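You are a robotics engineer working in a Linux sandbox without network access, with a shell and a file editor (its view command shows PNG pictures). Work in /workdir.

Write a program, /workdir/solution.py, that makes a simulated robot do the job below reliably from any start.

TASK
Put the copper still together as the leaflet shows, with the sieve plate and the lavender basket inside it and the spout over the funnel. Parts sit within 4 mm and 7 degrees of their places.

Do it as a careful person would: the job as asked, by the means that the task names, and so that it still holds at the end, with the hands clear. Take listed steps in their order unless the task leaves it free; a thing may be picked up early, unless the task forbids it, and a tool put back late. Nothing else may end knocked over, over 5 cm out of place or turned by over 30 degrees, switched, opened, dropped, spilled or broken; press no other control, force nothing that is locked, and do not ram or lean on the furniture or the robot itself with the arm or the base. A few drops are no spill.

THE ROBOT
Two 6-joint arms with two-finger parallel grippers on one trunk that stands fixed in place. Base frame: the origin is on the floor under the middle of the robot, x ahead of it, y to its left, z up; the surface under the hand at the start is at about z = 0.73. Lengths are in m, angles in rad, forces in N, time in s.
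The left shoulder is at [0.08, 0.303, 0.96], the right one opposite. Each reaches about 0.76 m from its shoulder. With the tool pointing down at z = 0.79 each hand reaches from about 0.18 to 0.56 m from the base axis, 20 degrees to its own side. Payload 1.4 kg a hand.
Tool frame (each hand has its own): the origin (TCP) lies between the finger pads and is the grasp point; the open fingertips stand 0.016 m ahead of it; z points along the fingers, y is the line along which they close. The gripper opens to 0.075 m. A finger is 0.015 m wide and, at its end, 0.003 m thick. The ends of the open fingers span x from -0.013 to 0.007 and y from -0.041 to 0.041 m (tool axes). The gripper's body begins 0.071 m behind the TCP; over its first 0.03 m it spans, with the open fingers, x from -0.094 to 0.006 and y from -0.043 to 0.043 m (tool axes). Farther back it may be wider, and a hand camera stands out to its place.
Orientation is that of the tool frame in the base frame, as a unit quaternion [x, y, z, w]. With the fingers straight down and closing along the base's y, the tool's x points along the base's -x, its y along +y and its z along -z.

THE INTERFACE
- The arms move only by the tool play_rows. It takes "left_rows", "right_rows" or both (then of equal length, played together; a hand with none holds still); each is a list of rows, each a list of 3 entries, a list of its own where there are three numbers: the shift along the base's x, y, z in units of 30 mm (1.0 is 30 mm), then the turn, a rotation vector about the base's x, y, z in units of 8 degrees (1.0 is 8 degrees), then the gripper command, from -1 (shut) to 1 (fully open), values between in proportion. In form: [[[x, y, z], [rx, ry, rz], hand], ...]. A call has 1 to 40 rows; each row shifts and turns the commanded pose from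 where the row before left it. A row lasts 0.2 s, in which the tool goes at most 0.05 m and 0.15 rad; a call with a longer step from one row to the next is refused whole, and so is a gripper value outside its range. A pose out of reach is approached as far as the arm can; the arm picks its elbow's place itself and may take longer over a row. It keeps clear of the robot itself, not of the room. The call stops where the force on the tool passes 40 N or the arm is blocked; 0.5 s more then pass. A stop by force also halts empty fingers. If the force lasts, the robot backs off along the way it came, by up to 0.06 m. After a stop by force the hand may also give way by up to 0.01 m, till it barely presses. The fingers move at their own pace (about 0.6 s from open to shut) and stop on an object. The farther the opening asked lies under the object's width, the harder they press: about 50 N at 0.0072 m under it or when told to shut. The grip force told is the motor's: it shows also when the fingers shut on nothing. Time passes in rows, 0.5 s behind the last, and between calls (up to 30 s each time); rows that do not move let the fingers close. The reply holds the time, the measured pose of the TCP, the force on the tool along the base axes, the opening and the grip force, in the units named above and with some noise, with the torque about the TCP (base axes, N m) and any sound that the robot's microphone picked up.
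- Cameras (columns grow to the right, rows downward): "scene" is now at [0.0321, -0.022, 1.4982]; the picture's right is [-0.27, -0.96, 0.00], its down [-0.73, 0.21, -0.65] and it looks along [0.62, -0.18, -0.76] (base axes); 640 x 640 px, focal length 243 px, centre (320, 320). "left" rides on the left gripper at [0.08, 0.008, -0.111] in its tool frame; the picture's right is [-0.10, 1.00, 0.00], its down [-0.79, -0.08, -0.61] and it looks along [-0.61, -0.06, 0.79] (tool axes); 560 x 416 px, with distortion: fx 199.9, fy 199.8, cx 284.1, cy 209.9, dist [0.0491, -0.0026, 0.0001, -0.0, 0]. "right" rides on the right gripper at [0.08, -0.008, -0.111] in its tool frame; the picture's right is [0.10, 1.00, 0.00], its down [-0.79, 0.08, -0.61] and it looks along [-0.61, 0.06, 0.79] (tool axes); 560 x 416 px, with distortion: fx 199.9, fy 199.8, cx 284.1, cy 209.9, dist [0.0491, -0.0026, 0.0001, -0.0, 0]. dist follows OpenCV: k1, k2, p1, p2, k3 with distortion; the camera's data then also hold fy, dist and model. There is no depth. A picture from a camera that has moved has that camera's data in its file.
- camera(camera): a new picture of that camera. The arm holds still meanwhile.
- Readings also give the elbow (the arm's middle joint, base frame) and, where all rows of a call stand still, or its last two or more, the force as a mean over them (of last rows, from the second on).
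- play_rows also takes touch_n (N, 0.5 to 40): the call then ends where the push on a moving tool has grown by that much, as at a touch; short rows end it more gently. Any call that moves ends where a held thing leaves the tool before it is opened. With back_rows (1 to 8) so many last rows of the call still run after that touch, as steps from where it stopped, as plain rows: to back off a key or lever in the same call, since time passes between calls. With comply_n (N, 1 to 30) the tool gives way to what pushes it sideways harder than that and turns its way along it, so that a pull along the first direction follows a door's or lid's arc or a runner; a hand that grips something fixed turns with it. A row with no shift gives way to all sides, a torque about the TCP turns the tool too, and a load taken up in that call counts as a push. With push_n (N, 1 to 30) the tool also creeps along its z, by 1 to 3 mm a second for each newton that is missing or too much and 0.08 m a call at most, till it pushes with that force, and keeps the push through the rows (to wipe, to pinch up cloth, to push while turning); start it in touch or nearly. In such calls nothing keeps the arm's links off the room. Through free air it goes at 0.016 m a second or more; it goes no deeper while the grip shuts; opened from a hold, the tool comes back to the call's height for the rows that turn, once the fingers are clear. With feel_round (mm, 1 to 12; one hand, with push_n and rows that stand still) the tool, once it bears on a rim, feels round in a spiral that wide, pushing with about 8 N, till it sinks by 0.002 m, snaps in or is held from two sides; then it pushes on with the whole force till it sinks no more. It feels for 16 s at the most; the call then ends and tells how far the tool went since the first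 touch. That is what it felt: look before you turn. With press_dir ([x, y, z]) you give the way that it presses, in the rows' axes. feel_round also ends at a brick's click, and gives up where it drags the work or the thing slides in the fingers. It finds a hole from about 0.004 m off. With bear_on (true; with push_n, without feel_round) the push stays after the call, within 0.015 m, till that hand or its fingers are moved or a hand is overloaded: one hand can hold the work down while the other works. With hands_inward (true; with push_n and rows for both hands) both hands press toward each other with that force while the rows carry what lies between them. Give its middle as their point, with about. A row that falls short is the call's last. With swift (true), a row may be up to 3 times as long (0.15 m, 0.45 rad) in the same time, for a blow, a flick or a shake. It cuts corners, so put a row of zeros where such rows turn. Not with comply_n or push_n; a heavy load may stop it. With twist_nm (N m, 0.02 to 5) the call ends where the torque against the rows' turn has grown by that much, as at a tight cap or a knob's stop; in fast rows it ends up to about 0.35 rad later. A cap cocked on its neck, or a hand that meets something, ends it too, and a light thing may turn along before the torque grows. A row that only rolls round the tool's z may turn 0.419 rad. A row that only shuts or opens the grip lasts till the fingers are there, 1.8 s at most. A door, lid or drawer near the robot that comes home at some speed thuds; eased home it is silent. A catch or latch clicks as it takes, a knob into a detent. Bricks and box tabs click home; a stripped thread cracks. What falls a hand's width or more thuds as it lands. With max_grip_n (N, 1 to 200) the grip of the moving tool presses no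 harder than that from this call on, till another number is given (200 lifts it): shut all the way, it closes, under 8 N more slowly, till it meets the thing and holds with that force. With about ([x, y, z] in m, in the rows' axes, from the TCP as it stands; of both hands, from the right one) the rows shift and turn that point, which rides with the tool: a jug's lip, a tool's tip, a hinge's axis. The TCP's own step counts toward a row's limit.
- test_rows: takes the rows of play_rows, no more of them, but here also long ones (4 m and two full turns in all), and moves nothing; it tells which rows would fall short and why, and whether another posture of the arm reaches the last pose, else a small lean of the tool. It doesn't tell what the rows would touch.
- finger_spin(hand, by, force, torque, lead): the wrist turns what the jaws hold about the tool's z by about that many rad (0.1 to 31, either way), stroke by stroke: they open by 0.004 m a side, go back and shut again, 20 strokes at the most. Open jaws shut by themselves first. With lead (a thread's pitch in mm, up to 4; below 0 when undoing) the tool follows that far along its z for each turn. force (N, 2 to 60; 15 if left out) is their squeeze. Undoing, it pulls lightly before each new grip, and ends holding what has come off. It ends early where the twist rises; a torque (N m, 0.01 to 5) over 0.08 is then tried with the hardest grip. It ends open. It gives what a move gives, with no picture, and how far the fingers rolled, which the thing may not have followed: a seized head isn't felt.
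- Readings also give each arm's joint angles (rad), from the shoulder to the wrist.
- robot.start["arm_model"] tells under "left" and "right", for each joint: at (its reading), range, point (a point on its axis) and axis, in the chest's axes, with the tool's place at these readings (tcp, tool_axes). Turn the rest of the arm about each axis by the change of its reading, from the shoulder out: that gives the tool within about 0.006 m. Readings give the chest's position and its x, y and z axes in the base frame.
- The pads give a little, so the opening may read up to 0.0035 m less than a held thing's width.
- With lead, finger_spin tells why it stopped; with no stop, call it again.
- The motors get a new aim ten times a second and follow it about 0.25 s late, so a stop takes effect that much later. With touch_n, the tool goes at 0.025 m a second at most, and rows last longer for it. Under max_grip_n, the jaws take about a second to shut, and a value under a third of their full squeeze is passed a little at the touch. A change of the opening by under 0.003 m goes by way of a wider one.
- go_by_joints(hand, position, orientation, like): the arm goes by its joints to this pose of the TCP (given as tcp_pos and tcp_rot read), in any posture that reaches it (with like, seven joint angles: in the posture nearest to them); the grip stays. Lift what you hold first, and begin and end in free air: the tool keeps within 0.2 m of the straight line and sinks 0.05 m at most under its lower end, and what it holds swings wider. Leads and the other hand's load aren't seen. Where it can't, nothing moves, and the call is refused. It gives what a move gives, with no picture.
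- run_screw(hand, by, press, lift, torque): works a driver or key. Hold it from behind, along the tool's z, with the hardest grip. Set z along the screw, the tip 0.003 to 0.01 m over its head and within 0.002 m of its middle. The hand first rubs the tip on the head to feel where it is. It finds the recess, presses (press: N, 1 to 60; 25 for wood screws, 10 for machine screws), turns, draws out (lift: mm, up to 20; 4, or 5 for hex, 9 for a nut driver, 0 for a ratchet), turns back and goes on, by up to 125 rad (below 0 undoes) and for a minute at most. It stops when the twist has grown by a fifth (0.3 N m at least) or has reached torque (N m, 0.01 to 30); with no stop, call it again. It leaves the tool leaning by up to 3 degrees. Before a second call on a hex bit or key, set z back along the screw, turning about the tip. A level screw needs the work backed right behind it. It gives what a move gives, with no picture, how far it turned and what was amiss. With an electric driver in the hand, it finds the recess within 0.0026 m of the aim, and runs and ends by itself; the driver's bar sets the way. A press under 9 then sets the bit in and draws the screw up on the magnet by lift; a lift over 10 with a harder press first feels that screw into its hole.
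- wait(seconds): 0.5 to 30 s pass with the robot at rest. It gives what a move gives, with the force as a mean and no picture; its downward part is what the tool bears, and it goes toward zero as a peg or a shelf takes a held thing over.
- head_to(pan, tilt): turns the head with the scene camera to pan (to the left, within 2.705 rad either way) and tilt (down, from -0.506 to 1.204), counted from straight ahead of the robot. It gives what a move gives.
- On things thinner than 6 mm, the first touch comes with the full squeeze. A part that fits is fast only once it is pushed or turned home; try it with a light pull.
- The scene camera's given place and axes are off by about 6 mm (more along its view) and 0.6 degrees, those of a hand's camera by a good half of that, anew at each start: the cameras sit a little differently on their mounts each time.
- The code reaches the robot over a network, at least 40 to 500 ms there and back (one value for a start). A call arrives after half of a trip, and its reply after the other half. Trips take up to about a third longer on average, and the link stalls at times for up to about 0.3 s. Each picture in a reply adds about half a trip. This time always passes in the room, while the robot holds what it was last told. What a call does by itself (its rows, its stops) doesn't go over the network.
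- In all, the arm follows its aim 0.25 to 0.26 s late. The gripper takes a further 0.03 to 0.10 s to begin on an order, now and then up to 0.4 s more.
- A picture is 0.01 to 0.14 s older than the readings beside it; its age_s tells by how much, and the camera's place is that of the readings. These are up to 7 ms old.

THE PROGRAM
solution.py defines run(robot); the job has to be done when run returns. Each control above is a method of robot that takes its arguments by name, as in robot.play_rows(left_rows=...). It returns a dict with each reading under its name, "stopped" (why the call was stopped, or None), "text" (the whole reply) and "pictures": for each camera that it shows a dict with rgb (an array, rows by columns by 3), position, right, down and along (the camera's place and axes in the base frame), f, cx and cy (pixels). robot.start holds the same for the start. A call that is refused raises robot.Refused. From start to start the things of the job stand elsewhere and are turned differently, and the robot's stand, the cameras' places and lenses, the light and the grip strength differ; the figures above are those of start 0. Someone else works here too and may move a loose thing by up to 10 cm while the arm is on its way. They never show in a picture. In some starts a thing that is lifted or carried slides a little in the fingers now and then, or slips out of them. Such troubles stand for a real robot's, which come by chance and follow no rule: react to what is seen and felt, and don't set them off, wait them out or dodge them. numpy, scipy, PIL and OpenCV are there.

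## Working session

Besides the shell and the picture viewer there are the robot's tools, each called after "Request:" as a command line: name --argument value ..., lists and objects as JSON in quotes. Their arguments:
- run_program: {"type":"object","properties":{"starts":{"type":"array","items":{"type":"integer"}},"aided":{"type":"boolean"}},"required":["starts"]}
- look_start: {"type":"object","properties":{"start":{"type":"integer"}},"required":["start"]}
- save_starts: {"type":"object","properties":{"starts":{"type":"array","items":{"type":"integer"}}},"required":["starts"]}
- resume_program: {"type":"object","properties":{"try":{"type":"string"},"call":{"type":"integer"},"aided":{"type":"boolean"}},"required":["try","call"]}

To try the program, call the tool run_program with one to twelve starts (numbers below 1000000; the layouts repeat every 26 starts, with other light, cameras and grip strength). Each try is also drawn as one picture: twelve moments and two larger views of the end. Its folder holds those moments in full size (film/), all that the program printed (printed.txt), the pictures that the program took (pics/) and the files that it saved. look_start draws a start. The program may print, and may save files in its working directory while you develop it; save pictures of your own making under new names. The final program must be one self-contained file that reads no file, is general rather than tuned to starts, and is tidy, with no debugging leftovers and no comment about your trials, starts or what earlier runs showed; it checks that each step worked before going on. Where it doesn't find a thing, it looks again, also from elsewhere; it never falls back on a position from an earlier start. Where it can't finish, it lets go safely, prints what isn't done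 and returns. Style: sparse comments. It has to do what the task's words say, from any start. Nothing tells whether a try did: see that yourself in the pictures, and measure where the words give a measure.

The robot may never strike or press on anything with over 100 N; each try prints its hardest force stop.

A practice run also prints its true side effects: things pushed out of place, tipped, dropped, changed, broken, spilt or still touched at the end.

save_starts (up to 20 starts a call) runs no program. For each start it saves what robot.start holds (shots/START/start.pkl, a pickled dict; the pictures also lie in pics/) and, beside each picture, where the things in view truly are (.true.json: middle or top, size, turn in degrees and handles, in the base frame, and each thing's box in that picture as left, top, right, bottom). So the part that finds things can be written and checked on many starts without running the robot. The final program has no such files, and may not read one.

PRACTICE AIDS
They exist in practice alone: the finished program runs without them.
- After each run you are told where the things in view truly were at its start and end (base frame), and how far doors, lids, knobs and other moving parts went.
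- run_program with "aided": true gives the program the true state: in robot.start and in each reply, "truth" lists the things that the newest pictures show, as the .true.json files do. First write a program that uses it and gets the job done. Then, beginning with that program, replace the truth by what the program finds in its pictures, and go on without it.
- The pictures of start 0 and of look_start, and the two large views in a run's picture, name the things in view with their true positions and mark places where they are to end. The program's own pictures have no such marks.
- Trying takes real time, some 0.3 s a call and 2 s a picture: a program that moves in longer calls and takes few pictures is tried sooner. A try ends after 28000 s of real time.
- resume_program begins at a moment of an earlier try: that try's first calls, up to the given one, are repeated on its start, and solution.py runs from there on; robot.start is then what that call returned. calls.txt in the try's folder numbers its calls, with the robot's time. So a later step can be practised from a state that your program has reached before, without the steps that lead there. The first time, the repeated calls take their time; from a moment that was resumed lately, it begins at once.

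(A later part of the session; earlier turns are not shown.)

```bash
cd /workdir/src; wc -l *; cat h_world.py
```

```text
   346 a_geom.py
    79 b_arm.py
   116 c_shapes.py
   173 d_view.py
   273 e_belief.py
    87 f_rig.py
   153 g_find.py
   515 h_world.py
   338 i_plan.py
   632 j_task.py
  2712 total


# ---------------------------------------------------------------- the world as believed

BOARDS = ('boiler board', 'cooler board')
SURE = 0.42  # share of a thing's edges that a picture must confirm
FLOORS = {'boiler board': (0.012, 0.008), 'cooler board': (0.016, 0.004), 'base': (0.016,)}
SLOTS = {'pillar': (-0.07, -0.105, 0.004), 'swan': (0, 0.112, 0.007)}  # their holders on the cooler board
RECESSES = [(-0.052, 0.092, 0.03), (0.052, 0.092, 0.02), (0.052, -0.005, 0.02)]
PERCHED = 8 * MM  # how much higher a part may sit on the rim of its seat
HIDDEN_BY = {'burner': 'stove', 'sieve': 'column', 'basket': 'helmet'}
WOBBLY = ('funnel', 'thermometer')
REVERSIBLE = ('stove', 'pillar')
TOWER = ('stove', 'boiler', 'column', 'helmet')
# The rounds of a search: for standing parts or for the others, at how many new spots, and the support needed.
ROUNDS = [(True, 2, 0.56), (True, 2, 0.56), (True, 3, 0.53), (False, 2, 0.5), (True, 6, 0.47), (False, 3, 0.44),
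          (False, 3, 0.38)]


@functools.cache
def attitudes(name, upright):
    """The rotations in which a part is looked for: standing, or else leaning and lying."""
    if upright:
        return spins(24) if name == 'swan' else spins(6, np.pi / 2) if name == 'pillar' else spins(1)
    if name == 'swan':
        return [R @ side for side in SWAN_SIDES for R in spins(36)]
    rests = rest_tilts(name)
    tilts = rests + [tilt for tilt in range(20, 161, 20) if min(abs(tilt - rest) for rest in rests) > 12]
    return [R @ turns(1, tilt * DEG) for tilt in tilts if tilt < 95 or name not in REVERSIBLE
            for R in spins(max(int(20 * np.sin(tilt * DEG)), 1))]


def body(name):
    """The shape by which a part is first looked for."""
    return TUB if name == 'bucket' else SHAPES[name]


def alike(a, b):
    return telltale(SHAPES[a]) == telltale(SHAPES[b])


def faintness(name, T):
    """The share of its edges that a thing loses in the shadow of what it lies on or in."""
    height = T[2, 3] - TABLE
    sunk = name in ('sieve', 'basket') and height > 0.09 or name == 'coil' and 0.08 < height < 0.09
    return 0.1 * sunk + 0.05 * (name == 'swan' and tilt_of(T) > 1)


def straightened(shape, T):
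    return frame(apply(T, shape.centre), turns(2, yaw_of(T))) @ frame(-shape.centre)


def spun(name, target, like):
    """The target pose, turned as the part's symmetry allows to come nearest to another pose."""
    ways, spin = PARTS[name].ways, yaw_of(inv(target) @ like)
    return target @ flat(0, 0, 0, spin - (wrap(spin, 2 * np.pi / ways) if ways else 0))


def bearers(name):
    return [PARTS[name].parent] + ['coil'] * (name == 'swan')


def drawn(name):
    """A part's place on the base by the drawing."""
    return drawn(PARTS[name].parent) + PARTS[name].seat if name in PARTS else np.zeros(3)


class World:
    def __init__(self):
        self.belief, self.cloth, self.seated, self.misses = Belief(), np.zeros((0, 3)), set(), []
        self.dim, self.refused = set(), {hand: [] for hand in HANDS}
        self.log, self.relocks = {}, []  #dev

    def arm(self, hand):
        return Arm(hand, self.belief.stand(hand), self.refused[hand])

    def layout(self, view):
        """Name, shape and pose of all that a view may show. A name that ends in a colon only hides things."""
        belief = self.belief
        return [(name, SHAPES[name], belief.world(name)) for name in belief.pose] + self.robot_layout(view)

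    def robot_layout(self, view):
        layout = [('platform:', PLATFORM, np.eye(4))]
        for hand in HANDS:
            T, own = self.belief.tool(hand), view.name == hand
            layout += [(f'{hand}:{side}' if own else ':', shape, T @ frame(Y * side * view.width[hand] / 2))
                       for side, shape in FINGERS.items()] + [(':', PALM, T)]
            if not own:
                arm = Tube(limbs(hand, self.belief.joints(hand)) / MM, LIMB_RADIUS / MM, ANY)
                layout += [(':', CAMERAS[hand], T), (':', Shape(arm, step=0.06), np.eye(4))]
        return layout

    def loosen_base(self, shift, turn):
        if 'base' in self.belief.pose:
            carried = self.seated & self.resting_parts().keys()
            self.belief.loosen_together(['base', *carried], resting(shift, turn, 0, 0))

    def observe(self, view):
        """Fits the belief to a picture. Where much stays unexplained, the arm or the base may not be as believed."""
        belief, before = self.belief, copy.deepcopy(vars(self.belief))
        view.seen = belief.observe(view, self.layout)
        clarity, (support, edges) = self.clarity(view.seen), view.seen.get('base', (0, 0))
        if view.name in HANDS and (clarity < 0.48 or support < 0.56 and edges > 100):
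            best, bar = (dict(vars(belief)), dict(vars(view))), max(clarity + 0.08, 0.52)
            for upset in (lambda: belief.loosen(view.name, ARM_UPSET), lambda: self.loosen_base(7, 2.5)):
                vars(belief).update(copy.deepcopy(before))
                upset()
                view.seen = belief.observe(view, self.layout)
                self.relocks.append('%.2f>%.2f' % (clarity, self.clarity(view.seen)))  #dev
                if bar < self.clarity(view.seen) < 1:
                    best, bar = (dict(vars(belief)), dict(vars(view))), self.clarity(view.seen) + 0.01
            vars(belief).update(best[0])
            vars(view).update(best[1])
        view.fixed = [entry for entry in view.blockers if ':' in entry[0] or entry[0] in belief.holder]

    def clarity(self, seen):
        """The share of the resting things' edges that was found; 1 if there are too few to judge by."""
        resting_ = [value for name, value in seen.items() if ':' not in name and name not in self.belief.holder]
        support, edges = np.reshape(resting_, (-1, 2)).T
        return support @ edges / edges.sum() if edges.sum() - edges.max(initial=0) > 50 else 1

    def find_lean(self, name, view):
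        """A top-heavy part may have tipped to any side in its seat."""
        belief, shape = self.belief, SHAPES[name]
        view.pose, view.blockers = belief.camera(view), [entry for entry in self.layout(view) if entry[0] != name]
        T = belief.pose[name]
        A = lever(T[:3, 3] - apply(T, shape.centre))
        starts = [T] + [nudged(T, np.r_[0, 0, 0, 7 * DEG * R[0]]) for R in spins(8)]
        fits = [fit(shape, U, A @ resting(1, 1, 0.5, 2) @ A.T, [view]) for U in starts]
        belief.pose[name] = max(fits, key=lambda f: f[1] - 0.2 * norm(difference(f[0], T)))[0]

    def review(self, views):
        """Goes through the pictures again, now that more is known of what they show. The fingers come first."""
        belief, now = self.belief, dict(self.belief.q)
        belief.forget_certainty()
        for name, T in belief.pose.items():
            belief.reset(name, self.doubt(name, T))
        for view in [view for view in views if view.name in HANDS][::2]:
            belief.observe(view, self.robot_layout)
        for view in views:
            for hand in HANDS:
                belief.advance(hand, view.q[hand])
            self.observe(view)
        for hand in HANDS:
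            belief.advance(hand, now[hand])

    @staticmethod
    def doubt(name, T):
        if name not in PARTS:
            return resting(15, 3)
        return resting(3, 10, 2) if tilt_of(T) < 1e-3 else loose(3, 8)

    def explain(self, clues, without=()):
        things = [(n, SHAPES[n], T) for n, T in self.belief.pose.items() if n not in (*without, *self.belief.holder)]
        for clue in clues:
            clue.explain(things + clue.view.fixed)

    def places(self, step, heights):
        return grid(self.belief.pose['table'][:2, 3] - (0.07, 0), (0.28, 0.53), step, TABLE + np.array(heights))

    def find_fixtures(self, clues, names=('table', 'base', 'leaflet')):
        """Finds those of these large things that are not known yet, and tells whether all are known now."""
        belief = self.belief
        for name in [name for name in names if name not in belief.pose]:
            self.explain(clues)
            if name == 'table':
                spots, rotations = grid((0.55, -0.15), (0.2, 0.3), 0.05, [0]).reshape(-1, 3)[:, :2], spins(1)
            elif 'table' not in belief.pose:
                break
            elif name == 'leaflet':
                spots = grid(belief.pose['table'][:2, 3] + (0.2, -0.1), (0.1, 0.3), 0.05, [0]).reshape(-1, 3)[:, :2]
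                rotations = turns(2, np.arange(-120, -59, 6) * DEG)
            else:
                spots, rotations = seeds(SHAPES[name], clues, self.places(0.005, [0.014]), 5), spins(60)
            found = candidates(SHAPES[name], clues, spots, rotations, lambda spot: [0], resting(10, 4),
                               30 if name == 'table' else 5)
            if found and found[0][0] > (SURE if name != 'table' else 0.2):
                belief.put(name, flat(*found[0][2][:2, 3], TABLE, yaw_of(found[0][2])), resting(15, 3))
        return all(name in belief.pose for name in names)

    def refit_fixtures(self, clues):
        """From one side alone, some other line may have been taken for the table's or the leaflet's edge."""
        pose, views = self.belief.pose, [clue.view for clue in clues]
        for name, step, count in (('table', 0.015 * X, 5), ('table', 0.015 * Y, 5), ('leaflet', 0.01 * Y, 3)):
            if name in pose:
                self.explain(clues, [name])
                starts = pose[name] @ frame(np.outer(np.arange(-count, count + 1), step))
                T = max((fit(SHAPES[name], T, resting(10, 3), views) for T in starts), key=lambda f: f[1])[0]
                pose[name] = flat(*T[:2, 3], TABLE, yaw_of(T))

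    def follow_base(self):
        """The base was found in a new place: what is seated on it has gone along."""
        belief = self.belief
        if 'base' in belief.last_seen:
            move = belief.pose['base'] @ inv(belief.last_seen.pop('base'))
            for name in self.seated & self.resting_parts().keys():
                belief.put(name, move @ belief.pose[name], loose(3, 1))

    def find_boards(self, clues):
        self.explain(clues, BOARDS)
        places = self.places(0.005, [0.014])[:, :, 0]
        wood = ground_map(clues, places, LIKENESS[PINE] - LIKENESS[GREY])
        left = places[..., 1] > self.belief.pose['table'][1, 3]
        for name, side in zip(BOARDS, (left, ~left)):
            spot, R = best_patch(wood * side, places, (0.1, 0.145))
            rotations = [R @ turns(2, (half + a) * DEG) for half in (0, 180) for a in (-3, 0, 3)]
            found = candidates(SHAPES[name], clues, [spot], rotations, lambda spot: [0], resting(10, 4), 4, 8)
            if found and found[0][0] > SURE:
                ways = [flat(*found[0][2][:2, 3], TABLE, yaw_of(found[0][2]) + half) for half in (0, np.pi)]
                self.belief.put(name, max(ways, key=lambda T: self.holders_filled(T, clues)), resting(15, 3))

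    @staticmethod
    def holders_filled(board, clues):
        """The evidence for parts in the holders of a board at this pose, which tells its ends apart."""
        evidence = 0
        for name, slot in SLOTS.items():
            T = board @ frame(slot)
            views = [c.view for c in best_views(clues, T[:3, 3] + 0.04 * Z, 5)]
            evidence += fit(SHAPES[name], T, resting(4, 3, 2), views)[1]
        return evidence

    def homes(self, name):
        """The holder and the seat in which a part may be."""
        pose = self.belief.pose
        slot = [apply(pose['cooler board'], np.array(SLOTS[name]))] if name in SLOTS and 'cooler board' in pose else []
        return slot + ([self.goal(name)[:3, 3]] if self.ready_for(name) else [])

    def floors(self, name, spot):
        """The heights above the table at which a part may stand near a spot."""
        homes, inside = [home[2] - TABLE for home in self.homes(name) if norm(home[:2] - spot) < 0.03], False
        heights = [home + perched for home in homes for perched in (0, PERCHED)]
        for board in FLOORS.keys() & self.belief.pose.keys():
            beyond = (abs(apply(inv(self.belief.pose[board]), np.r_[spot, 0])) - SHAPES[board].cloud.max(0))[:2].max()
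            heights += FLOORS[board] * int(beyond < 0.025)
            inside |= beyond < -0.025
        return sorted(set(heights + [0] * (not inside)))

    def collides(self, name, T):
        if self.ready_for(name) and norm(self.goal(name)[:3, 3] - T[:3, 3]) < 0.02:
            return False
        points, pose = apply(T, SHAPES[name].cloud[::7]), self.belief.pose
        if any(SHAPES[n].pieces[0].distance(apply(inv(pose[n]) @ T, SHAPES[name].centre)) < 2 * MM
               for n in FLOORS if n in pose):
            return True
        return any(norm(apply(U, SHAPES[n].centre) - points.mean(0)) < 0.1
                   and (SHAPES[n].distance(apply(inv(U), points)) < -2 * MM).mean() > 0.05
                   for n, U in self.resting_parts().items() if n != name)

    def polish(self, name, T, clues):
        """Fits a part once more, finds the bucket's spout, and sets it straight if it seems to stand."""
        shape = SHAPES[name]
        clues = best_views(clues, apply(T, shape.centre), 6)
        if name == 'bucket':
            options = [T @ frame(R=R) for R in spins(60)]
            T = max(options, key=lambda U: sum(c.scan(shape, U, np.zeros((1, 3)))[0] for c in clues))
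        views = [c.view for c in clues]
        T, support, _ = fit(shape, T, loose(3, 10), views)
        if name == 'swan' and tilt_of(T) > 20 * DEG:
            T, support = self.refit_swan(T, views)
        if tilt_of(T) < 20 * DEG:
            U, standing, _ = fit(shape, straightened(shape, T), resting(3, 10, 3), views)
            if standing > support - 0.04 or tilt_of(T) < 4 * DEG:
                return straightened(shape, U), standing
        return T, support

    def refit_swan(self, T, views):
        """A fallen swan neck also nearly fits when slid along its bow or sunk into its shadow."""
        shape, bow = SHAPES['swan'], frame((-0.019, 0, 0.002))
        for angles in (np.arange(-18, 19, 6), (-3, 0, 3)):
            slid = T @ bow @ frame(R=turns(1, np.array(angles) * DEG)) @ inv(bow)
            lying = [toppled('swan', U) for U in slid]
            lying = [shifted(U, (TABLE + floor - apply(U, shape.cloud)[:, 2].min()) * Z)
                     for U in lying for floor in self.floors('swan', apply(U, shape.centre)[:2])]
            fits = [fit(shape, U, loose(3, 6), views) for U in [*slid, *lying]]
            T, support, _ = max(fits, key=lambda f: f[1] * np.sqrt(f[2]))
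        return T, support

    def guesses(self, name, clues, spots, rotations, keep):
        prior = loose(3, 6 if tilt_of(rotations[-1]) == 0 else 12)
        return candidates(body(name), clues, spots, rotations, functools.partial(self.floors, name), prior, keep)

    def find_parts(self, names, clues, least=0.0):
        """Accepts the clearest finds first, so that their pixels no longer mislead the search for the rest."""
        belief, tried, pool = self.belief, collections.defaultdict(list), []
        for upright, count, bar in ROUNDS:
            missing, leads = [name for name in names if name not in belief.pose and bar > least], []
            if missing:
                self.explain(clues)
            for name in missing:
                places = self.places(0.005, body(name).centre[2] + np.array([0, 0.014] if upright else [-0.01, 0.004]))
                leads += [(name, spot) for spot in seeds(body(name), clues, places, count, tried[name, upright])]
            for name in missing:
                before = tried[name, upright]
                spots = [] if before else [home[:2] for home in self.homes(name)]
                for finder, spot in [] if spots and upright and name in SLOTS else leads:
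                    if alike(name, finder) and all(norm(spot - old) > 0.008 for old in before + spots):
                        spots.append(spot)
                if name in belief.last_seen and not upright and not before:
                    spots += list((belief.last_seen[name][:3, 3] + 0.024 * spins(6)[:, 0])[:, :2])
                before += spots
                found = self.guesses(name, clues, spots, attitudes(name, upright), len(spots) + 3)
                pool += [(support, self.distrust(name, T), name, T) for support, _, T in found if support > 0.3]
            for support, distrust, name, T in sorted(pool, key=lambda entry: entry[1] - entry[0]):
                wanted = name in missing and name not in belief.pose
                if wanted and support - distrust > bar - 0.08 and not self.collides(name, T):
                    T, better = self.polish(name, T, clues)
                    if np.clip(support, better, better + 0.1) - distrust > bar:
                        belief.put(name, T, self.doubt(name, T))
                        self.log[name] = (support, better, bar)  #dev

    def recall(self, name, views, bar):
        """A lost part that was seen in its seat and not handled since may just be hard to make out there."""
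        if name in self.seated and self.ready_for(name):
            T = spun(name, self.seat(name), self.belief.last_seen[name])
            if fit(SHAPES[name], T, loose(1, 2), views)[1] > bar:
                self.belief.put(name, T, loose(1, 2))
                self.dim.add(name)
        return name in self.belief.pose

    def contest(self, names, clues):
        """A missing part may have been taken for another: seeks all of its colour anew, if that finds more of them."""
        belief, before = self.belief, copy.deepcopy(vars(self.belief))
        rivals = [n for n in self.resting_parts() if n not in self.seated and any(alike(n, name) for name in names)]
        for name in rivals:
            belief.drop(name)
        self.find_parts(names + rivals, clues)
        if len(belief.pose) <= len(before['pose']):
            vars(belief).update(before)

    def reconsider(self, name, views):
        """Tries a part in all its attitudes on close pictures. Tells whether another one fits clearly better."""
        T, clues = self.belief.pose[name], [Clues(view) for view in views]
        self.explain(clues, [name])
        bar = max(fit(body(name), T, loose(3, 12), views)[1] + 0.04, SURE)
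        rotations = [*attitudes(name, True), *attitudes(name, False)]
        for support, _, U in self.guesses(name, clues, [apply(T, body(name).centre)[:2]], rotations, 10):
            if support > bar and not self.collides(name, U):
                U = self.polish(name, U, clues)[0]
                self.belief.put(name, U, self.doubt(name, U))
                return True
        return False

    def distrust(self, name, T):
        """Grows each time that a closer look did not show the part so. Few things come to rest upside down."""
        misses = [U for n, U in self.misses if n == name and norm(apply(T - U, SHAPES[n].centre)) < 0.015]
        distrust = sum(0.05 if T[:3, 2] @ U[:3, 2] > 0.9 else 0.03 for U in misses)
        return distrust + 0.07 * (tilt_of(T) > 145 * DEG and name not in REVERSIBLE) - faintness(name, T)

    def find_cloth(self, clues):
        """Models green cloth as a mound over its footprint."""
        self.explain(clues)
        places = self.places(0.003, [0.01])[:, :, 0]
        green = ground_map(clues, places, LIKENESS[GREEN] ** 2, False) > 0.5
        green = cv2.morphologyEx(green.astype(np.uint8), cv2.MORPH_OPEN, np.ones((5, 5)))
        depth = cv2.distanceTransform(green, cv2.DIST_L2, 3)
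        self.cloth = (places + Z * np.minimum(0.003 * 1.6 * depth, 0.11)[..., None])[depth > 0]

    def terrain(self, without=(), floor=TABLE):
        """The obstacles. What was lost from sight may still be about where it was, or sit askew on its seat."""
        belief = self.belief
        things = [*(dict(self.misses) | belief.pose).items()]
        things += [(name, shifted(self.seat(name), 2 * PERCHED * Z)) for name in PARTS
                   if name in belief.last_seen and name not in belief.pose and self.ready_for(name)]
        points = [apply(T, SHAPES[name].cloud) for name, T in things if name not in (*without, 'table', *belief.holder)]
        y = belief.pose['table'][1, 3] if 'table' in belief.pose else -0.03
        trunk = np.array(rectangle(-0.03, 0, 0.11, 0.09)), 2
        wall = np.array(rectangle(0.35, y - 0.62, 0.55, 0.05)), 2
        cabinet = np.array(rectangle(0.45, y + 0.7, 0.45, 0.05)), 0.95
        return Terrain(np.vstack(points + [self.cloth]), [trunk, wall, cabinet], floor)

    def free_spots(self, name, terrain, count=14):
        """Level spots with room for a part, well spread, away from the base and the table's edge."""
        belief, reach = self.belief, SHAPES[name].radius
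        spots = grid(belief.pose['table'][:2, 3], (0.31, 0.49), 0.01, [0]).reshape(-1, 3)
        ring = np.vstack([spins(16)[:, 0] * r for r in np.linspace(0, 0.8 * reach + 0.006, 6)])
        heights = terrain.layers[0, terrain.cells(spots[:, None] + ring)]
        spots[:, 2] = heights[:, 0]
        good = (np.ptp(heights, axis=1) < MM) & (spots[:, 2] < TABLE + 0.02)
        good &= SHAPES['base'].distance(apply(inv(belief.pose['base']), spots)) > reach + 0.02
        for x, y, r in RECESSES * ('boiler board' in belief.pose):
            for side in (1, -1):
                good &= norm(spots - apply(belief.pose['boiler board'], side * np.array([x, y, 0])), axis=1) > r + reach
        spots = spots[good & (np.min([norm(spots - root(hand), axis=1) for hand in HANDS], 0) < 0.58)]
        room = terrain.room(spots * (1, 1, 0) + (TABLE + 0.051) * Z)
        inland = (SHAPES['table'].cloud.max(0) - abs(spots - belief.pose['table'][:3, 3]))[:, :2].min(1)
        merit = room - 0.05 * norm(spots[:, :2] - (0.38, -0.05), axis=1) + np.minimum(inland - 2 * reach, 0)
        chosen = []
        while len(chosen) < count and len(spots):
            chosen.append(spots[merit.argmax()])
            far = norm(spots - chosen[-1], axis=1) > 0.06
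            spots, merit = spots[far], merit[far]
        return chosen

    def swivels(self, terrain):
        """Poses of the swan neck with its inlet on the holder's post and its outlet in the hole or on level ground."""
        slot, inlet = self.belief.pose['cooler board'] @ frame(SLOTS['swan']), frame((-0.06, 0, 0.065))
        poses, cloud = [slot], SHAPES['swan'].cloud
        for R in spins(12)[1:]:
            pivot = slot @ inlet @ frame(R=R)
            ground = terrain.layers[0, terrain.cells(apply(pivot, 0.12 * X + 0.016 * spins(8)[:, 0]))]
            T = pivot @ frame(R=turns(1, (slot[2, 3] - ground.max()) / 0.12)) @ inv(inlet)
            clear = terrain.room(apply(T, cloud[(cloud[:, 0] > -0.04) & (cloud[:, 2] > 9 * MM)])).min() > 6 * MM
            on_table = (abs(apply(T, 0.06 * X) - self.belief.pose['table'][:3, 3])[:2] < (0.32, 0.5)).all()
            poses += [T] * int(np.ptp(ground) < MM and ground.max() < TABLE + 0.02 and clear and on_table)
        return poses

    def stopovers(self, name, T, terrain, shunned=None):
        """Batches of ways to put a part down for a while, as its poses at release and at rest, the plainest first."""
        def away(point):
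            return shunned is None or norm((point - shunned)[:2]) > 0.14

        def way(release, rest, R, spot):
            pose = standing(name, R @ release, spot)
            return pose, pose if rest is release else standing(name, R @ rest, spot)

        if name == 'swan' and 'cooler board' in self.belief.pose:
            yield [(pose, pose) for pose in self.swivels(terrain) if away(pose[:3, 3])]
        spots = [spot for spot in self.free_spots(name, terrain) if away(spot)]
        for group in relay_attitudes(name, T):
            for some in [spots[:5], spots[5:]] if sum(yaws for _, _, yaws in group) > 8 else [spots]:
                yield [way(release, rest, R, spot)
                       for release, rest, yaws in group for spot in some for R in spins(yaws)]

    def plan(self, name, wanted, shunned=None, whim=0, without=()):
        """The next carry of a part: with room to spare if that goes well enough, else tight or by a makeshift grip."""
        T, terrain, plans = self.belief.pose[name], self.terrain([name, *without]), []
        goal, arms = self.goal(name) if wanted else None, [self.arm(hand) for hand in HANDS]
        for makeshift, spare in itertools.product((False, True)[:2 - len(without)], (ROOMY, TIGHT)):
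            stopovers = self.stopovers(name, T, terrain, shunned)
            plan = plan_transfer(grasps_of(name, makeshift), T, goal, arms, terrain, stopovers, spare, whim)
            plans += [plan._replace(cost=plan.cost + 4 * (spare == TIGHT))] if plan else []
            if any(plan.cost < (30 if spare == ROOMY and not makeshift else 45) for plan in plans):
                break
            T = T @ flat(0, 0, 0, 0 if PARTS[name].ways else np.pi / AROUND)
        return min(plans, key=lambda plan: plan.cost, default=None)

    def crowder(self, name):
        """The nearest loose part without which this one could be taken."""
        parts = self.resting_parts()
        distances = {n: norm((T - parts[name])[:2, 3]) for n, T in parts.items() if n != name and n not in self.seated}
        return next((n for n in sorted(distances, key=distances.get)[:3] if self.plan(name, True, without=[n])), None)

    def resting_parts(self):
        return {name: T for name, T in self.belief.pose.items() if name in PARTS and name not in self.belief.holder}

    def ready_for(self, name):
        return 'base' in self.belief.pose and all(self.in_place(n) for n in bearers(name) if n != 'base')

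    def seat(self, name):
        """Where a part belongs on the parts under it."""
        pose, part = self.belief.pose, PARTS[name]
        yaw, parent = yaw_of(pose['base']), pose[part.parent]
        if name == 'swan':
            inlet, outlet = apply(parent, 0.056 * Z), apply(pose['coil'], 0.078 * Z)
            return flat(*(inlet + outlet)[:2] / 2, parent[2, 3] + part.seat[2], np.arctan2(*(outlet - inlet)[1::-1]))
        if name == 'bucket':
            yaw += wrap(yaw_of(parent) - yaw, np.pi / 2) / 2
        return flat(*apply(parent, part.seat), yaw)

    def astray(self, name, T):
        return (T[:3, 3] - apply(self.belief.pose['base'], drawn(name))) * (1, 1, 0)

    def goal(self, name):
        """A part's seat, whose play is used to get back towards the drawing."""
        seat = self.seat(name)
        astray = self.astray(name, seat) * (name in (*TOWER, 'sieve', 'basket', 'funnel'))
        return shifted(seat, -unit(astray) * min(0.7 * norm(astray), 0.9 * MM))

    def misfit(self, name):
        """The twist from a part's seat to where it is, about its middle."""
        T, centre = self.belief.world(name), frame(SHAPES[name].centre)
        return difference(T @ centre, spun(name, self.seat(name), T) @ centre)

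    def fault(self, name):
        """How far a part is from its seat and from the drawing, as a share of what is allowed."""
        off, astray = self.misfit(name), self.astray(name, self.belief.world(name))
        return max(norm(off[:3]) / (3.5 * MM), norm(off[3:]) / DEG / (4.5 if name in WOBBLY else 6),
                   norm(astray) / MM / (3.2 if name in TOWER else 4.5))

    def in_place(self, name):
        return name in self.seated and name in self.resting_parts() and self.ready_for(name) and self.fault(name) < 1.6

    def inside(self, name):
        """Whether a part seems to be down in its seat, rather than beside it or on its rim."""
        off = self.misfit(name)
        return norm(off[:2]) < 5 * MM and abs(off[2]) < 2.8 * MM and norm(off[3:]) < (12 if name in WOBBLY else 5) * DEG

    def settle(self, name, limit=1.0):
        """A part that is seen to stand about straight stands exactly so, in its seat or on a known floor."""
        T = self.belief.pose[name]
        self.seated.discard(name)
        if self.ready_for(name) and self.inside(name):
            noise = resting(0.7, 99, 0.4, 5) if name in WOBBLY else resting(2, 99, 0.4, 0.7)
            self.belief.expect(name, spun(name, self.seat(name), T), noise, PARTS[name].parent)
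            if self.fault(name) < limit:
                self.seated.add(name)
        elif tilt_of(T) < 2.5 * DEG:
            holders = [home[2] for home in self.homes(name) if norm(home - T[:3, 3]) < 0.008]
            z = min(holders or TABLE + np.array(self.floors(name, T[:2, 3])), key=lambda z: abs(z - T[2, 3]))
            if holders or abs(z - T[2, 3]) < 2.5 * MM:
                self.belief.expect(name, flat(*T[:2, 3], z, yaw_of(T)), resting(99, 99, 0.3, 0.3))

    def covered(self, name):
        """Whether a seated part is too dim to judge by, or bears or hides a later one, which then vouches for it."""
        later = [n for n in PARTS if name in bearers(n) or HIDDEN_BY.get(name) == n]
        return name in self.seated and (name in self.dim or any(map(self.in_place, later)))

    def blocker(self, name):
        """The highest of the later parts that stand over this part or over its seat."""
        parts, order = self.resting_parts(), list(PARTS)
        own = [apply(T, SHAPES[name].cloud[::5]) for T in (self.belief.world(name), self.goal(name))]
        zone = Terrain(np.vstack(own) * (1, 1, -1), floor=-9)
        clouds = {n: apply(T, SHAPES[n].cloud[::5]) for n, T in parts.items() if order.index(n) > order.index(name)}
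        over = [n for n, cloud in clouds.items() if (cloud[:, 2] > -zone.layers[1, zone.cells(cloud)]).any()]
        return max(over, key=lambda n: clouds[n][:, 2].max(), default=None)
```

```bash
cd /workdir/src; cat j_task.py | head -330
```

```text
# ---------------------------------------------------------------- the job

SQUEEZE = {'flask': 16, 'funnel': 16, 'basket': 16, 'thermometer': 16, 'pillar': 40}
TIPS = {'stove': -4, 'bucket': -4, 'swan': 0}  # degrees by which a part leans as it is drawn in; sockets lean back
SEAT_PLAY = dict.fromkeys(WOBBLY, resting(1, 99, 0.5, 5)) | {'pillar': resting(0.5, 2, 0.5, 0.5)}
HIGH = TABLE + 0.095  # above every loose part, wherever it may have got to
DANGLE = 0.03  # how much lower than believed a part may hang once it has shifted in the fingers
CREEP = 0.45 * MM  # how far a hand strays from its shoulder while it sets something down
PATIENCE = 14


class Setback(Exception):
    """A step did not work out; the state of things must be looked at anew."""


def slide_spread(tool, down, turn, astray=0.3):
    """How a held thing may have moved between the pads, as a twist in the tool's frame."""
    cov = variances(np.array([astray, 0.2, astray]) * MM, np.array([0.5, turn, 0.5]) * DEG)
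    gravity = tool[2, :3] * (1, 0, 1)
    cov[:3, :3] += np.outer(gravity, gravity) * (down * MM) ** 2
    return cov


class Builder:
    def __init__(self, robot):
        self.world = World()
        self.belief = self.world.belief
        self.rig = Rig(robot, self.belief)
        self.parked, self.doubted, self.tries, self.checked = set(), set(), collections.Counter(), False
        self.origin, self.spare, self.gripped, self.clearness, self.unsure = None, ROOMY, 0.0, 0.0, False
        self.trace = []  #dev

    # Moving

    def held(self, hand):
        return next((name for name, holder in self.belief.holder.items() if holder == hand), None)

    def load(self, hand):
        name = self.held(hand)
        if not name:
            return NOTHING
        cloud = apply(self.belief.pose[name], thinned(SHAPES[name].cloud, 7 * MM))
        return np.vstack([cloud, cloud - DANGLE * self.belief.tool(hand)[2, :3]]) if self.unsure else cloud

    def span(self, hand):
        return self.rig.width(hand) if self.held(hand) else self.rig.opening[hand]

    def guard(self, hand, stopped):
        name = self.held(hand)
        if name and self.rig.width(hand) < 3 * MM:
            self.belief.drop(name)
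            raise Setback(f'the {name} slipped out of the fingers')
        if stopped:
            raise Setback(f'the {hand} arm was stopped: {stopped}')

    def travel(self, hand, q, floor=TABLE):
        self.park(other(hand))
        belief, arm = self.belief, self.world.arm(hand)
        route = arm.route(self.world.terrain(floor=floor), belief.joints(hand), q, self.span(hand), self.load(hand))
        if route is None and floor > TABLE:
            self.travel(hand, q)
        elif route is None:
            raise Setback(f'no clear way for the {hand} arm')
        else:
            self.parked.discard(hand)
            self.guard(hand, self.rig.follow(hand, [belief.reading_for(hand, q) for q in route]))

    def park(self, hand):
        if hand not in self.parked:
            self.travel(hand, PARK[hand], HIGH)
            self.parked.add(hand)

    def as_read(self, hand, T):
        return forward(hand, self.belief.reading_for(hand, self.world.arm(hand).joints(T)[0]))

    def test_way(self, hand, T):
        """The robot keeps its hands off its own body, by margins that only it knows."""
        refused = self.world.refused[hand]
        if self.rig.shortfall(hand, self.as_read(hand, T)) > (2.5 + len(refused)) * MM:
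            refused.append(T)
            self.note('WAY ' + self.rig.text, 'base')  #dev
            raise Setback(f'the {hand} hand cannot get down there')
        if 'short' in self.rig.text: self.note('way ' + self.rig.text, 'base')  #dev

    def glide(self, hand, T):
        """A short straight move of the real tool to a pose."""
        start = self.rig.pose(hand)
        twist = difference(self.as_read(hand, T), start)
        shares = np.linspace(0, 1, int(max(norm(twist[:3]) / 0.012, norm(twist[3:]) / 0.06) + 2.8))[1:]
        self.guard(hand, self.rig.play(hand, [nudged(start, twist * s * (2 - s)) for s in shares]))

    def hover(self, hand, T):
        return self.world.arm(hand).hover(self.world.terrain(), T, self.span(hand), self.load(hand))

    def joints_over(self, hand, T):
        return self.world.arm(hand).joints(self.hover(hand, T))[0]

    def rise(self, hand):
        self.glide(hand, self.hover(hand, self.belief.tool(hand)))

    def height(self, hand, T, point):
        return (apply(self.belief.tool(hand), point) - apply(T, point))[2]

    def steer(self, hand, T, point, sink, gain=0.6):
        """One step down that takes out a share of the error by which a point of the tool misses its place at T."""
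        now = self.belief.tool(hand) @ frame(point)
        twist = difference(T @ frame(point), now) * gain * (1, 1, 0, 0.4, 0.4, 0.4) - sink * np.eye(6)[2]
        self.glide(hand, nudged(now, twist) @ frame(-point))

    def approach(self, hand, T, point, low, high):
        """Sinks steadily to a height over T. With the joints' friction, a hand that turns back jumps sideways."""
        for _ in range(14):
            height = self.height(hand, T, point)
            if low < height < high:
                break
            step = 0.7 * (height - max(low, high - 3 * MM))
            self.steer(hand, T, point, np.clip(step, 1.5 * MM, max(4 * MM, step / 2)) if step > 0 else step - MM)

    def press(self, hand, T, point, mouth, push=0.0):
        """Sinks in short steps until the load bears on something. Returns its height over T and the force."""
        free, stalls, gap = self.rig.push(hand) - push, 0, self.height(hand, T, point)
        for _ in range(30):
            push, down = self.rig.push(hand) - free, gap < 2 * MM
            if gap < -6 * MM or push > (1.3 if down else 2.5) or stalls > (1 if down else 2):
                break
            sink = 8 * MM if 0.012 < gap < mouth - 5 * MM and push < 1 and not stalls else 3.5 * MM
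            self.steer(hand, T, point, sink, 0.6 if gap > mouth - 2 * MM else 0.15)
            gap, before = self.height(hand, T, point), gap
            stalls = stalls + 1 if before - gap < 1.2 * MM else 0
            self.trace.append('%.1f/%.1f' % (gap * 1e3, self.rig.push(hand) - free))  #dev
            if before - gap > 2.5 * MM and self.rig.push(hand) - free < 0.8:
                free += 0.4 * (self.rig.push(hand) - free)
        return gap, self.rig.push(hand) - free

    def draw_in(self, hand, T, point, way, push):
        """Draws a load lightly along the rim that bears it till it drops in, and straightens it. Returns the force."""
        free, start = self.rig.push(hand) - push, self.belief.tool(hand) @ frame(point)
        rim = self.height(hand, T, point)
        for step in range(1, 9):
            if self.height(hand, T, point) < max(rim - 2.2 * MM, 2.5 * MM):
                break
            sink = np.clip(1.5 - (self.rig.push(hand) - free), -2, 2) * MM
            self.steer(hand, shifted(start, 1.2 * MM * step * way) @ frame(-point), point, sink, 0.8)
            self.trace.append('>%.1f/%.1f' % (self.height(hand, T, point) * 1e3, self.rig.push(hand) - free))  #dev
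        self.glide(hand, frame(apply(self.belief.tool(hand), point) - MM * Z, T[:3, :3]) @ frame(-point))
        self.trace.append('|%.1f/%.1f' % (self.height(hand, T, point) * 1e3, self.rig.push(hand) - free))  #dev
        return self.rig.push(hand) - free

    # Looking

    def look(self, camera):
        view, world = self.rig.photo(camera), self.world
        world.observe(view)
        for name, (support, edges) in view.seen.items():
            if name in ('base', *world.resting_parts()) and edges > 30 and support < 0.26 and not world.covered(name):
                self.doubted.add(name)
        return view

    def overview(self):
        """Finds the table and the large things on it with the head's camera. Returns its last picture."""
        world, known = self.world, self.belief.pose
        for pan, tilt in ((-0.2, 1.0), (0.1, 0.9), (-0.5, 0.9), (-0.2, 0.95)):
            self.rig.turn_head(pan, tilt)
            view = self.rig.photo('scene')
            view.fixed = view.blockers = world.robot_layout(view)
            clues = [Clues(view)]
            if world.find_fixtures(clues):
                break
        if 'table' not in known:
            raise Setback('the table was not found')
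        world.find_boards(clues)
        world.find_cloth(clues)
        return view

    def sweep(self, hand):
        """Pictures from well above this hand's side of the table."""
        front, left = self.belief.pose['table'][:2, 3] + (-0.35, 0.53)
        middle, views = max(left - 0.4, -0.03), []
        columns = {'left': (left - 0.14, middle), 'right': np.linspace(middle - 0.19, max(left - 0.92, -0.6), 3)}
        for y, order in zip(columns[hand], (1, -1, 1)):
            for ahead, lean in ((0.1, 0), (0.17, 20), (0.27, 30))[::order]:
                spot = np.array([max(front + ahead, 0.25 + ahead / 4), y, TABLE + 0.19])
                out = (spot - root(hand)) * (1, 1, 0)
                R = pointing(np.arctan2(out[1], out[0]) / 2, lean * DEG)
                q, margin = inverse(hand, frame(spot - np.outer(np.arange(0, 0.4, 0.03), out), R))
                if (margin > 0.03).any() and not self.rig.follow(hand, q[margin > 0.03][:1], 0.04):
                    views.append(self.rig.photo(hand))
        self.rig.follow(hand, [PARK[hand]], 0.04)
        return views

    def survey(self):
        world = self.world
        for hand in HANDS:
            self.rig.follow(hand, [PARK[hand]])
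            self.parked.add(hand)
        views = [self.overview(), *self.sweep('left'), *self.sweep('right'), self.rig.photo('scene')]
        world.review(views)
        world.review(views)
        clues = [Clues(view) for view in views]
        world.find_fixtures(clues)
        world.refit_fixtures(clues)
        world.find_boards(clues)
        world.review(views)
        world.find_cloth(clues)
        world.find_parts(list(PARTS), clues)
        world.review(views)
        for name in world.resting_parts():
            world.settle(name)

    def vantage(self, hand, point, near, earlier):
        """Joint angles for a clear picture of a point from well above the loose parts, unlike the earlier ones."""
        arm, terrain = self.world.arm(hand), self.world.terrain(floor=HIGH)
        azimuth, lean, back = np.mgrid[0:360:15, -20:61:20, 70:200:30].reshape(3, -1)
        tools = frame(point, pointing(azimuth * DEG, lean * DEG)) @ frame(np.outer(back * MM, -Z))
        q, margin = arm.joints(tools)
        eyes = (tools @ MOUNT[hand])[:, :3, 3]
        sight, cost = unit(eyes - point), norm((q - near) * EFFORT, axis=1) + back / 100
        for before in (unit(view.pose[:3, 3] - point) for view in earlier):
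            cost += 3 * np.maximum(sight @ before, 0) ** 4 + 2 * (unit(sight[:, :2]) @ unit(before[:2])) ** 4
        good = np.flatnonzero(margin > 0.1)
        good = good[arm.room(terrain, q[good], self.span(hand), self.load(hand)) > 0.012]
        others = [(SHAPES[name], inv(T)) for name, T in self.world.resting_parts().items()
                  if norm(apply(T, SHAPES[name].centre) - point) > 0.02] + [(PLATFORM, np.eye(4))]
        for k in good[np.argsort(cost[good])[:40]]:
            spots = point + 0.015 * sight[k] + 0.012 * spins(4)[:, 0]
            hidden = [shape.hides(apply(T, eyes[k]), apply(T, spots)).mean() for shape, T in others]
            cost[k] += 5 * max(hidden)
        return q[good[cost[good].argmin()]] if len(good) else None

    def view_of(self, point, earlier, hand=None, near=None):
        """One more picture of a point, by the given hand or the nearer one."""
        first = hand or next(iter(HANDS.keys() - self.parked), 'left' if point[1] > 0 else 'right')
        for hand in (first, other(first)):
            q = self.vantage(hand, point, self.belief.joints(hand) if near is None else near, earlier)
            if q is not None:
                self.travel(hand, q, HIGH)
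                return self.look(hand)
        return self.view_from_head()

    def view_from_head(self):
        for hand in HANDS:
            self.park(hand)
        return self.look('scene')

    def inspect(self, name, views=(), needed=2, hand=None, near=None):
        """Confirms from different sides where a resting thing is, or else counts it as lost."""
        world, belief, views = self.world, self.belief, list(views)
        expected = belief.pose[name]
        point = apply(expected, SHAPES[name].centre * (1, 1, 1.4))
        while len(views) < 3:
            views.append(self.view_of(point, views, hand, near))
            self.note('inspect', name, views[-1])  #dev
            support, edges = np.array([view.seen.get(name, (0, 0)) for view in views]).T
            bar = (0.5 if len(views) < 3 else SURE) - faintness(name, expected)
            if len(views) >= needed and edges.max() > 22 and support @ edges > bar * edges.sum():
                break
            near = None
        else:
            world.misses.append((name, expected))
            belief.drop(name)
            self.note('LOST', name)  #dev
        self.doubted.discard(name)
        if name in world.resting_parts():
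            world.settle(name, 1.1 if name in world.seated else min(0.6 + 0.1 * self.tries[name], 1.1))
            self.note('fault %.2f' % world.fault(name) if world.ready_for(name) else 'fault -', name)  #dev
            plain = tilt_of(belief.pose[name]) < 12 * DEG and support @ edges > 0.56 * edges.sum()
            if not plain and name not in world.seated and len(views) > 1 and world.reconsider(name, views):
                self.doubted.add(name)
                self.note('RIVAL found', name)  #dev

    def find(self, names, views, thorough):
        """Returns the things that these pictures do not show."""
        world, known, clues = self.world, self.belief.pose, [Clues(view) for view in views]
        if 'base' in names and world.find_fixtures(clues, ['base']):
            world.follow_base()
        world.find_parts([name for name in names if name in PARTS], clues, 0 if thorough else 0.45)
        if thorough and PARTS.keys() - known.keys():
            world.contest([name for name in PARTS if name not in known], clues)
        self.note('found %s' % {n: np.round(self.world.log.get(n, 0), 2).tolist() for n in names if n in self.belief.pose}, names[0])  #dev
        return [name for name in names if name not in self.belief.pose]

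    def search(self, names):
        """Looks for lost things: where they were last, then all over the table, each time from other places."""
        world, belief = self.world, self.belief
        rng, views = np.random.default_rng(max(self.tries[name] for name in names)), []
        for name in [name for name in names if name in belief.last_seen][:2]:
            centre, around = apply(belief.last_seen[name], SHAPES[name].centre), []
            points = [np.r_[centre[:2] + rng.normal(size=2) * 0.01, TABLE + 0.03]] * 3
            if name in PARTS and world.ready_for(name) and norm((world.seat(name)[:3, 3] - centre)[:2]) < 0.03:
                points = [apply(world.seat(name), SHAPES[name].centre)] * 2 + points[:2]
            for point in points:
                around.append(self.view_of(point, around))
                self.note('search', name, around[-1])  #dev
            views += around
        names = self.find(names, views, False) if views else names
        names = [name for name in names if not world.recall(name, views, max(0.5 - 0.06 * self.tries[name], 0.22))]
        if not names:
            return
        for ahead, aside in itertools.product((-0.2, 0), (0.36, 0.12, -0.12, -0.36)):
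            x, y = belief.pose['table'][:2, 3] + (ahead, aside * (1 if ahead else -1)) + rng.normal(size=2) * 0.03
            point = np.array([np.clip(x, 0.28, 0.62), y, TABLE + 0.04])
            views.append(self.view_of(point, views[-1:], 'left' if y > 0 else 'right'))
        names = self.find(names, views + [self.view_from_head()], True)
        if names:
            raise Setback('not found: ' + ', '.join(names))

    # Handling

    def slide(self, name, *spread):
        A = lever(-self.belief.pose[name][:3, 3])
        self.belief.loosen(name, A @ slide_spread(self.belief.tool(self.belief.holder[name]), *spread) @ A.T)

    def refit_load(self, name, view, support):
        """Searches for the held part between the pads. Tells whether it was found to have slid."""
        belief, shape, options = self.belief, SHAPES[name], []
        tool, before = belief.tool(view.name), belief.world(name)
        view.blockers = [entry for entry in view.blockers if entry[0] != name]
        slides = itertools.product((0, 4, 8, 13, 19), (0, -7, 7, -15, 15, -25, 25, -38, 38))
        for down, turn in [*slides, (-6, 0), (-13, 0), (-20, 0)]:
            T = tool @ frame(-down * MM * unit(tool[2, :3] * (1, 0, 1)), turns(1, turn * DEG)) @ belief.pose[name]
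            A = lever(tool[:3, 3] - apply(T, shape.centre)) @ both(tool)
            T, better, _ = fit(shape, T, A @ slide_spread(tool, 3, 5, 0.7) @ A.T, [view])
            options.append((better - 0.15 * norm(difference(T, before)), T))
        merit, T = max(options, key=lambda option: option[0])
        self.note('slide? %.2f -> %.2f %s' % (support, merit, np.round(difference(T, before) * ([1e3] * 3 + [1 / DEG] * 3), 1)), name)  #dev
        if merit < max(support + 0.04, 0.4):
            return False
        belief.pose[name] = inv(tool) @ T
```

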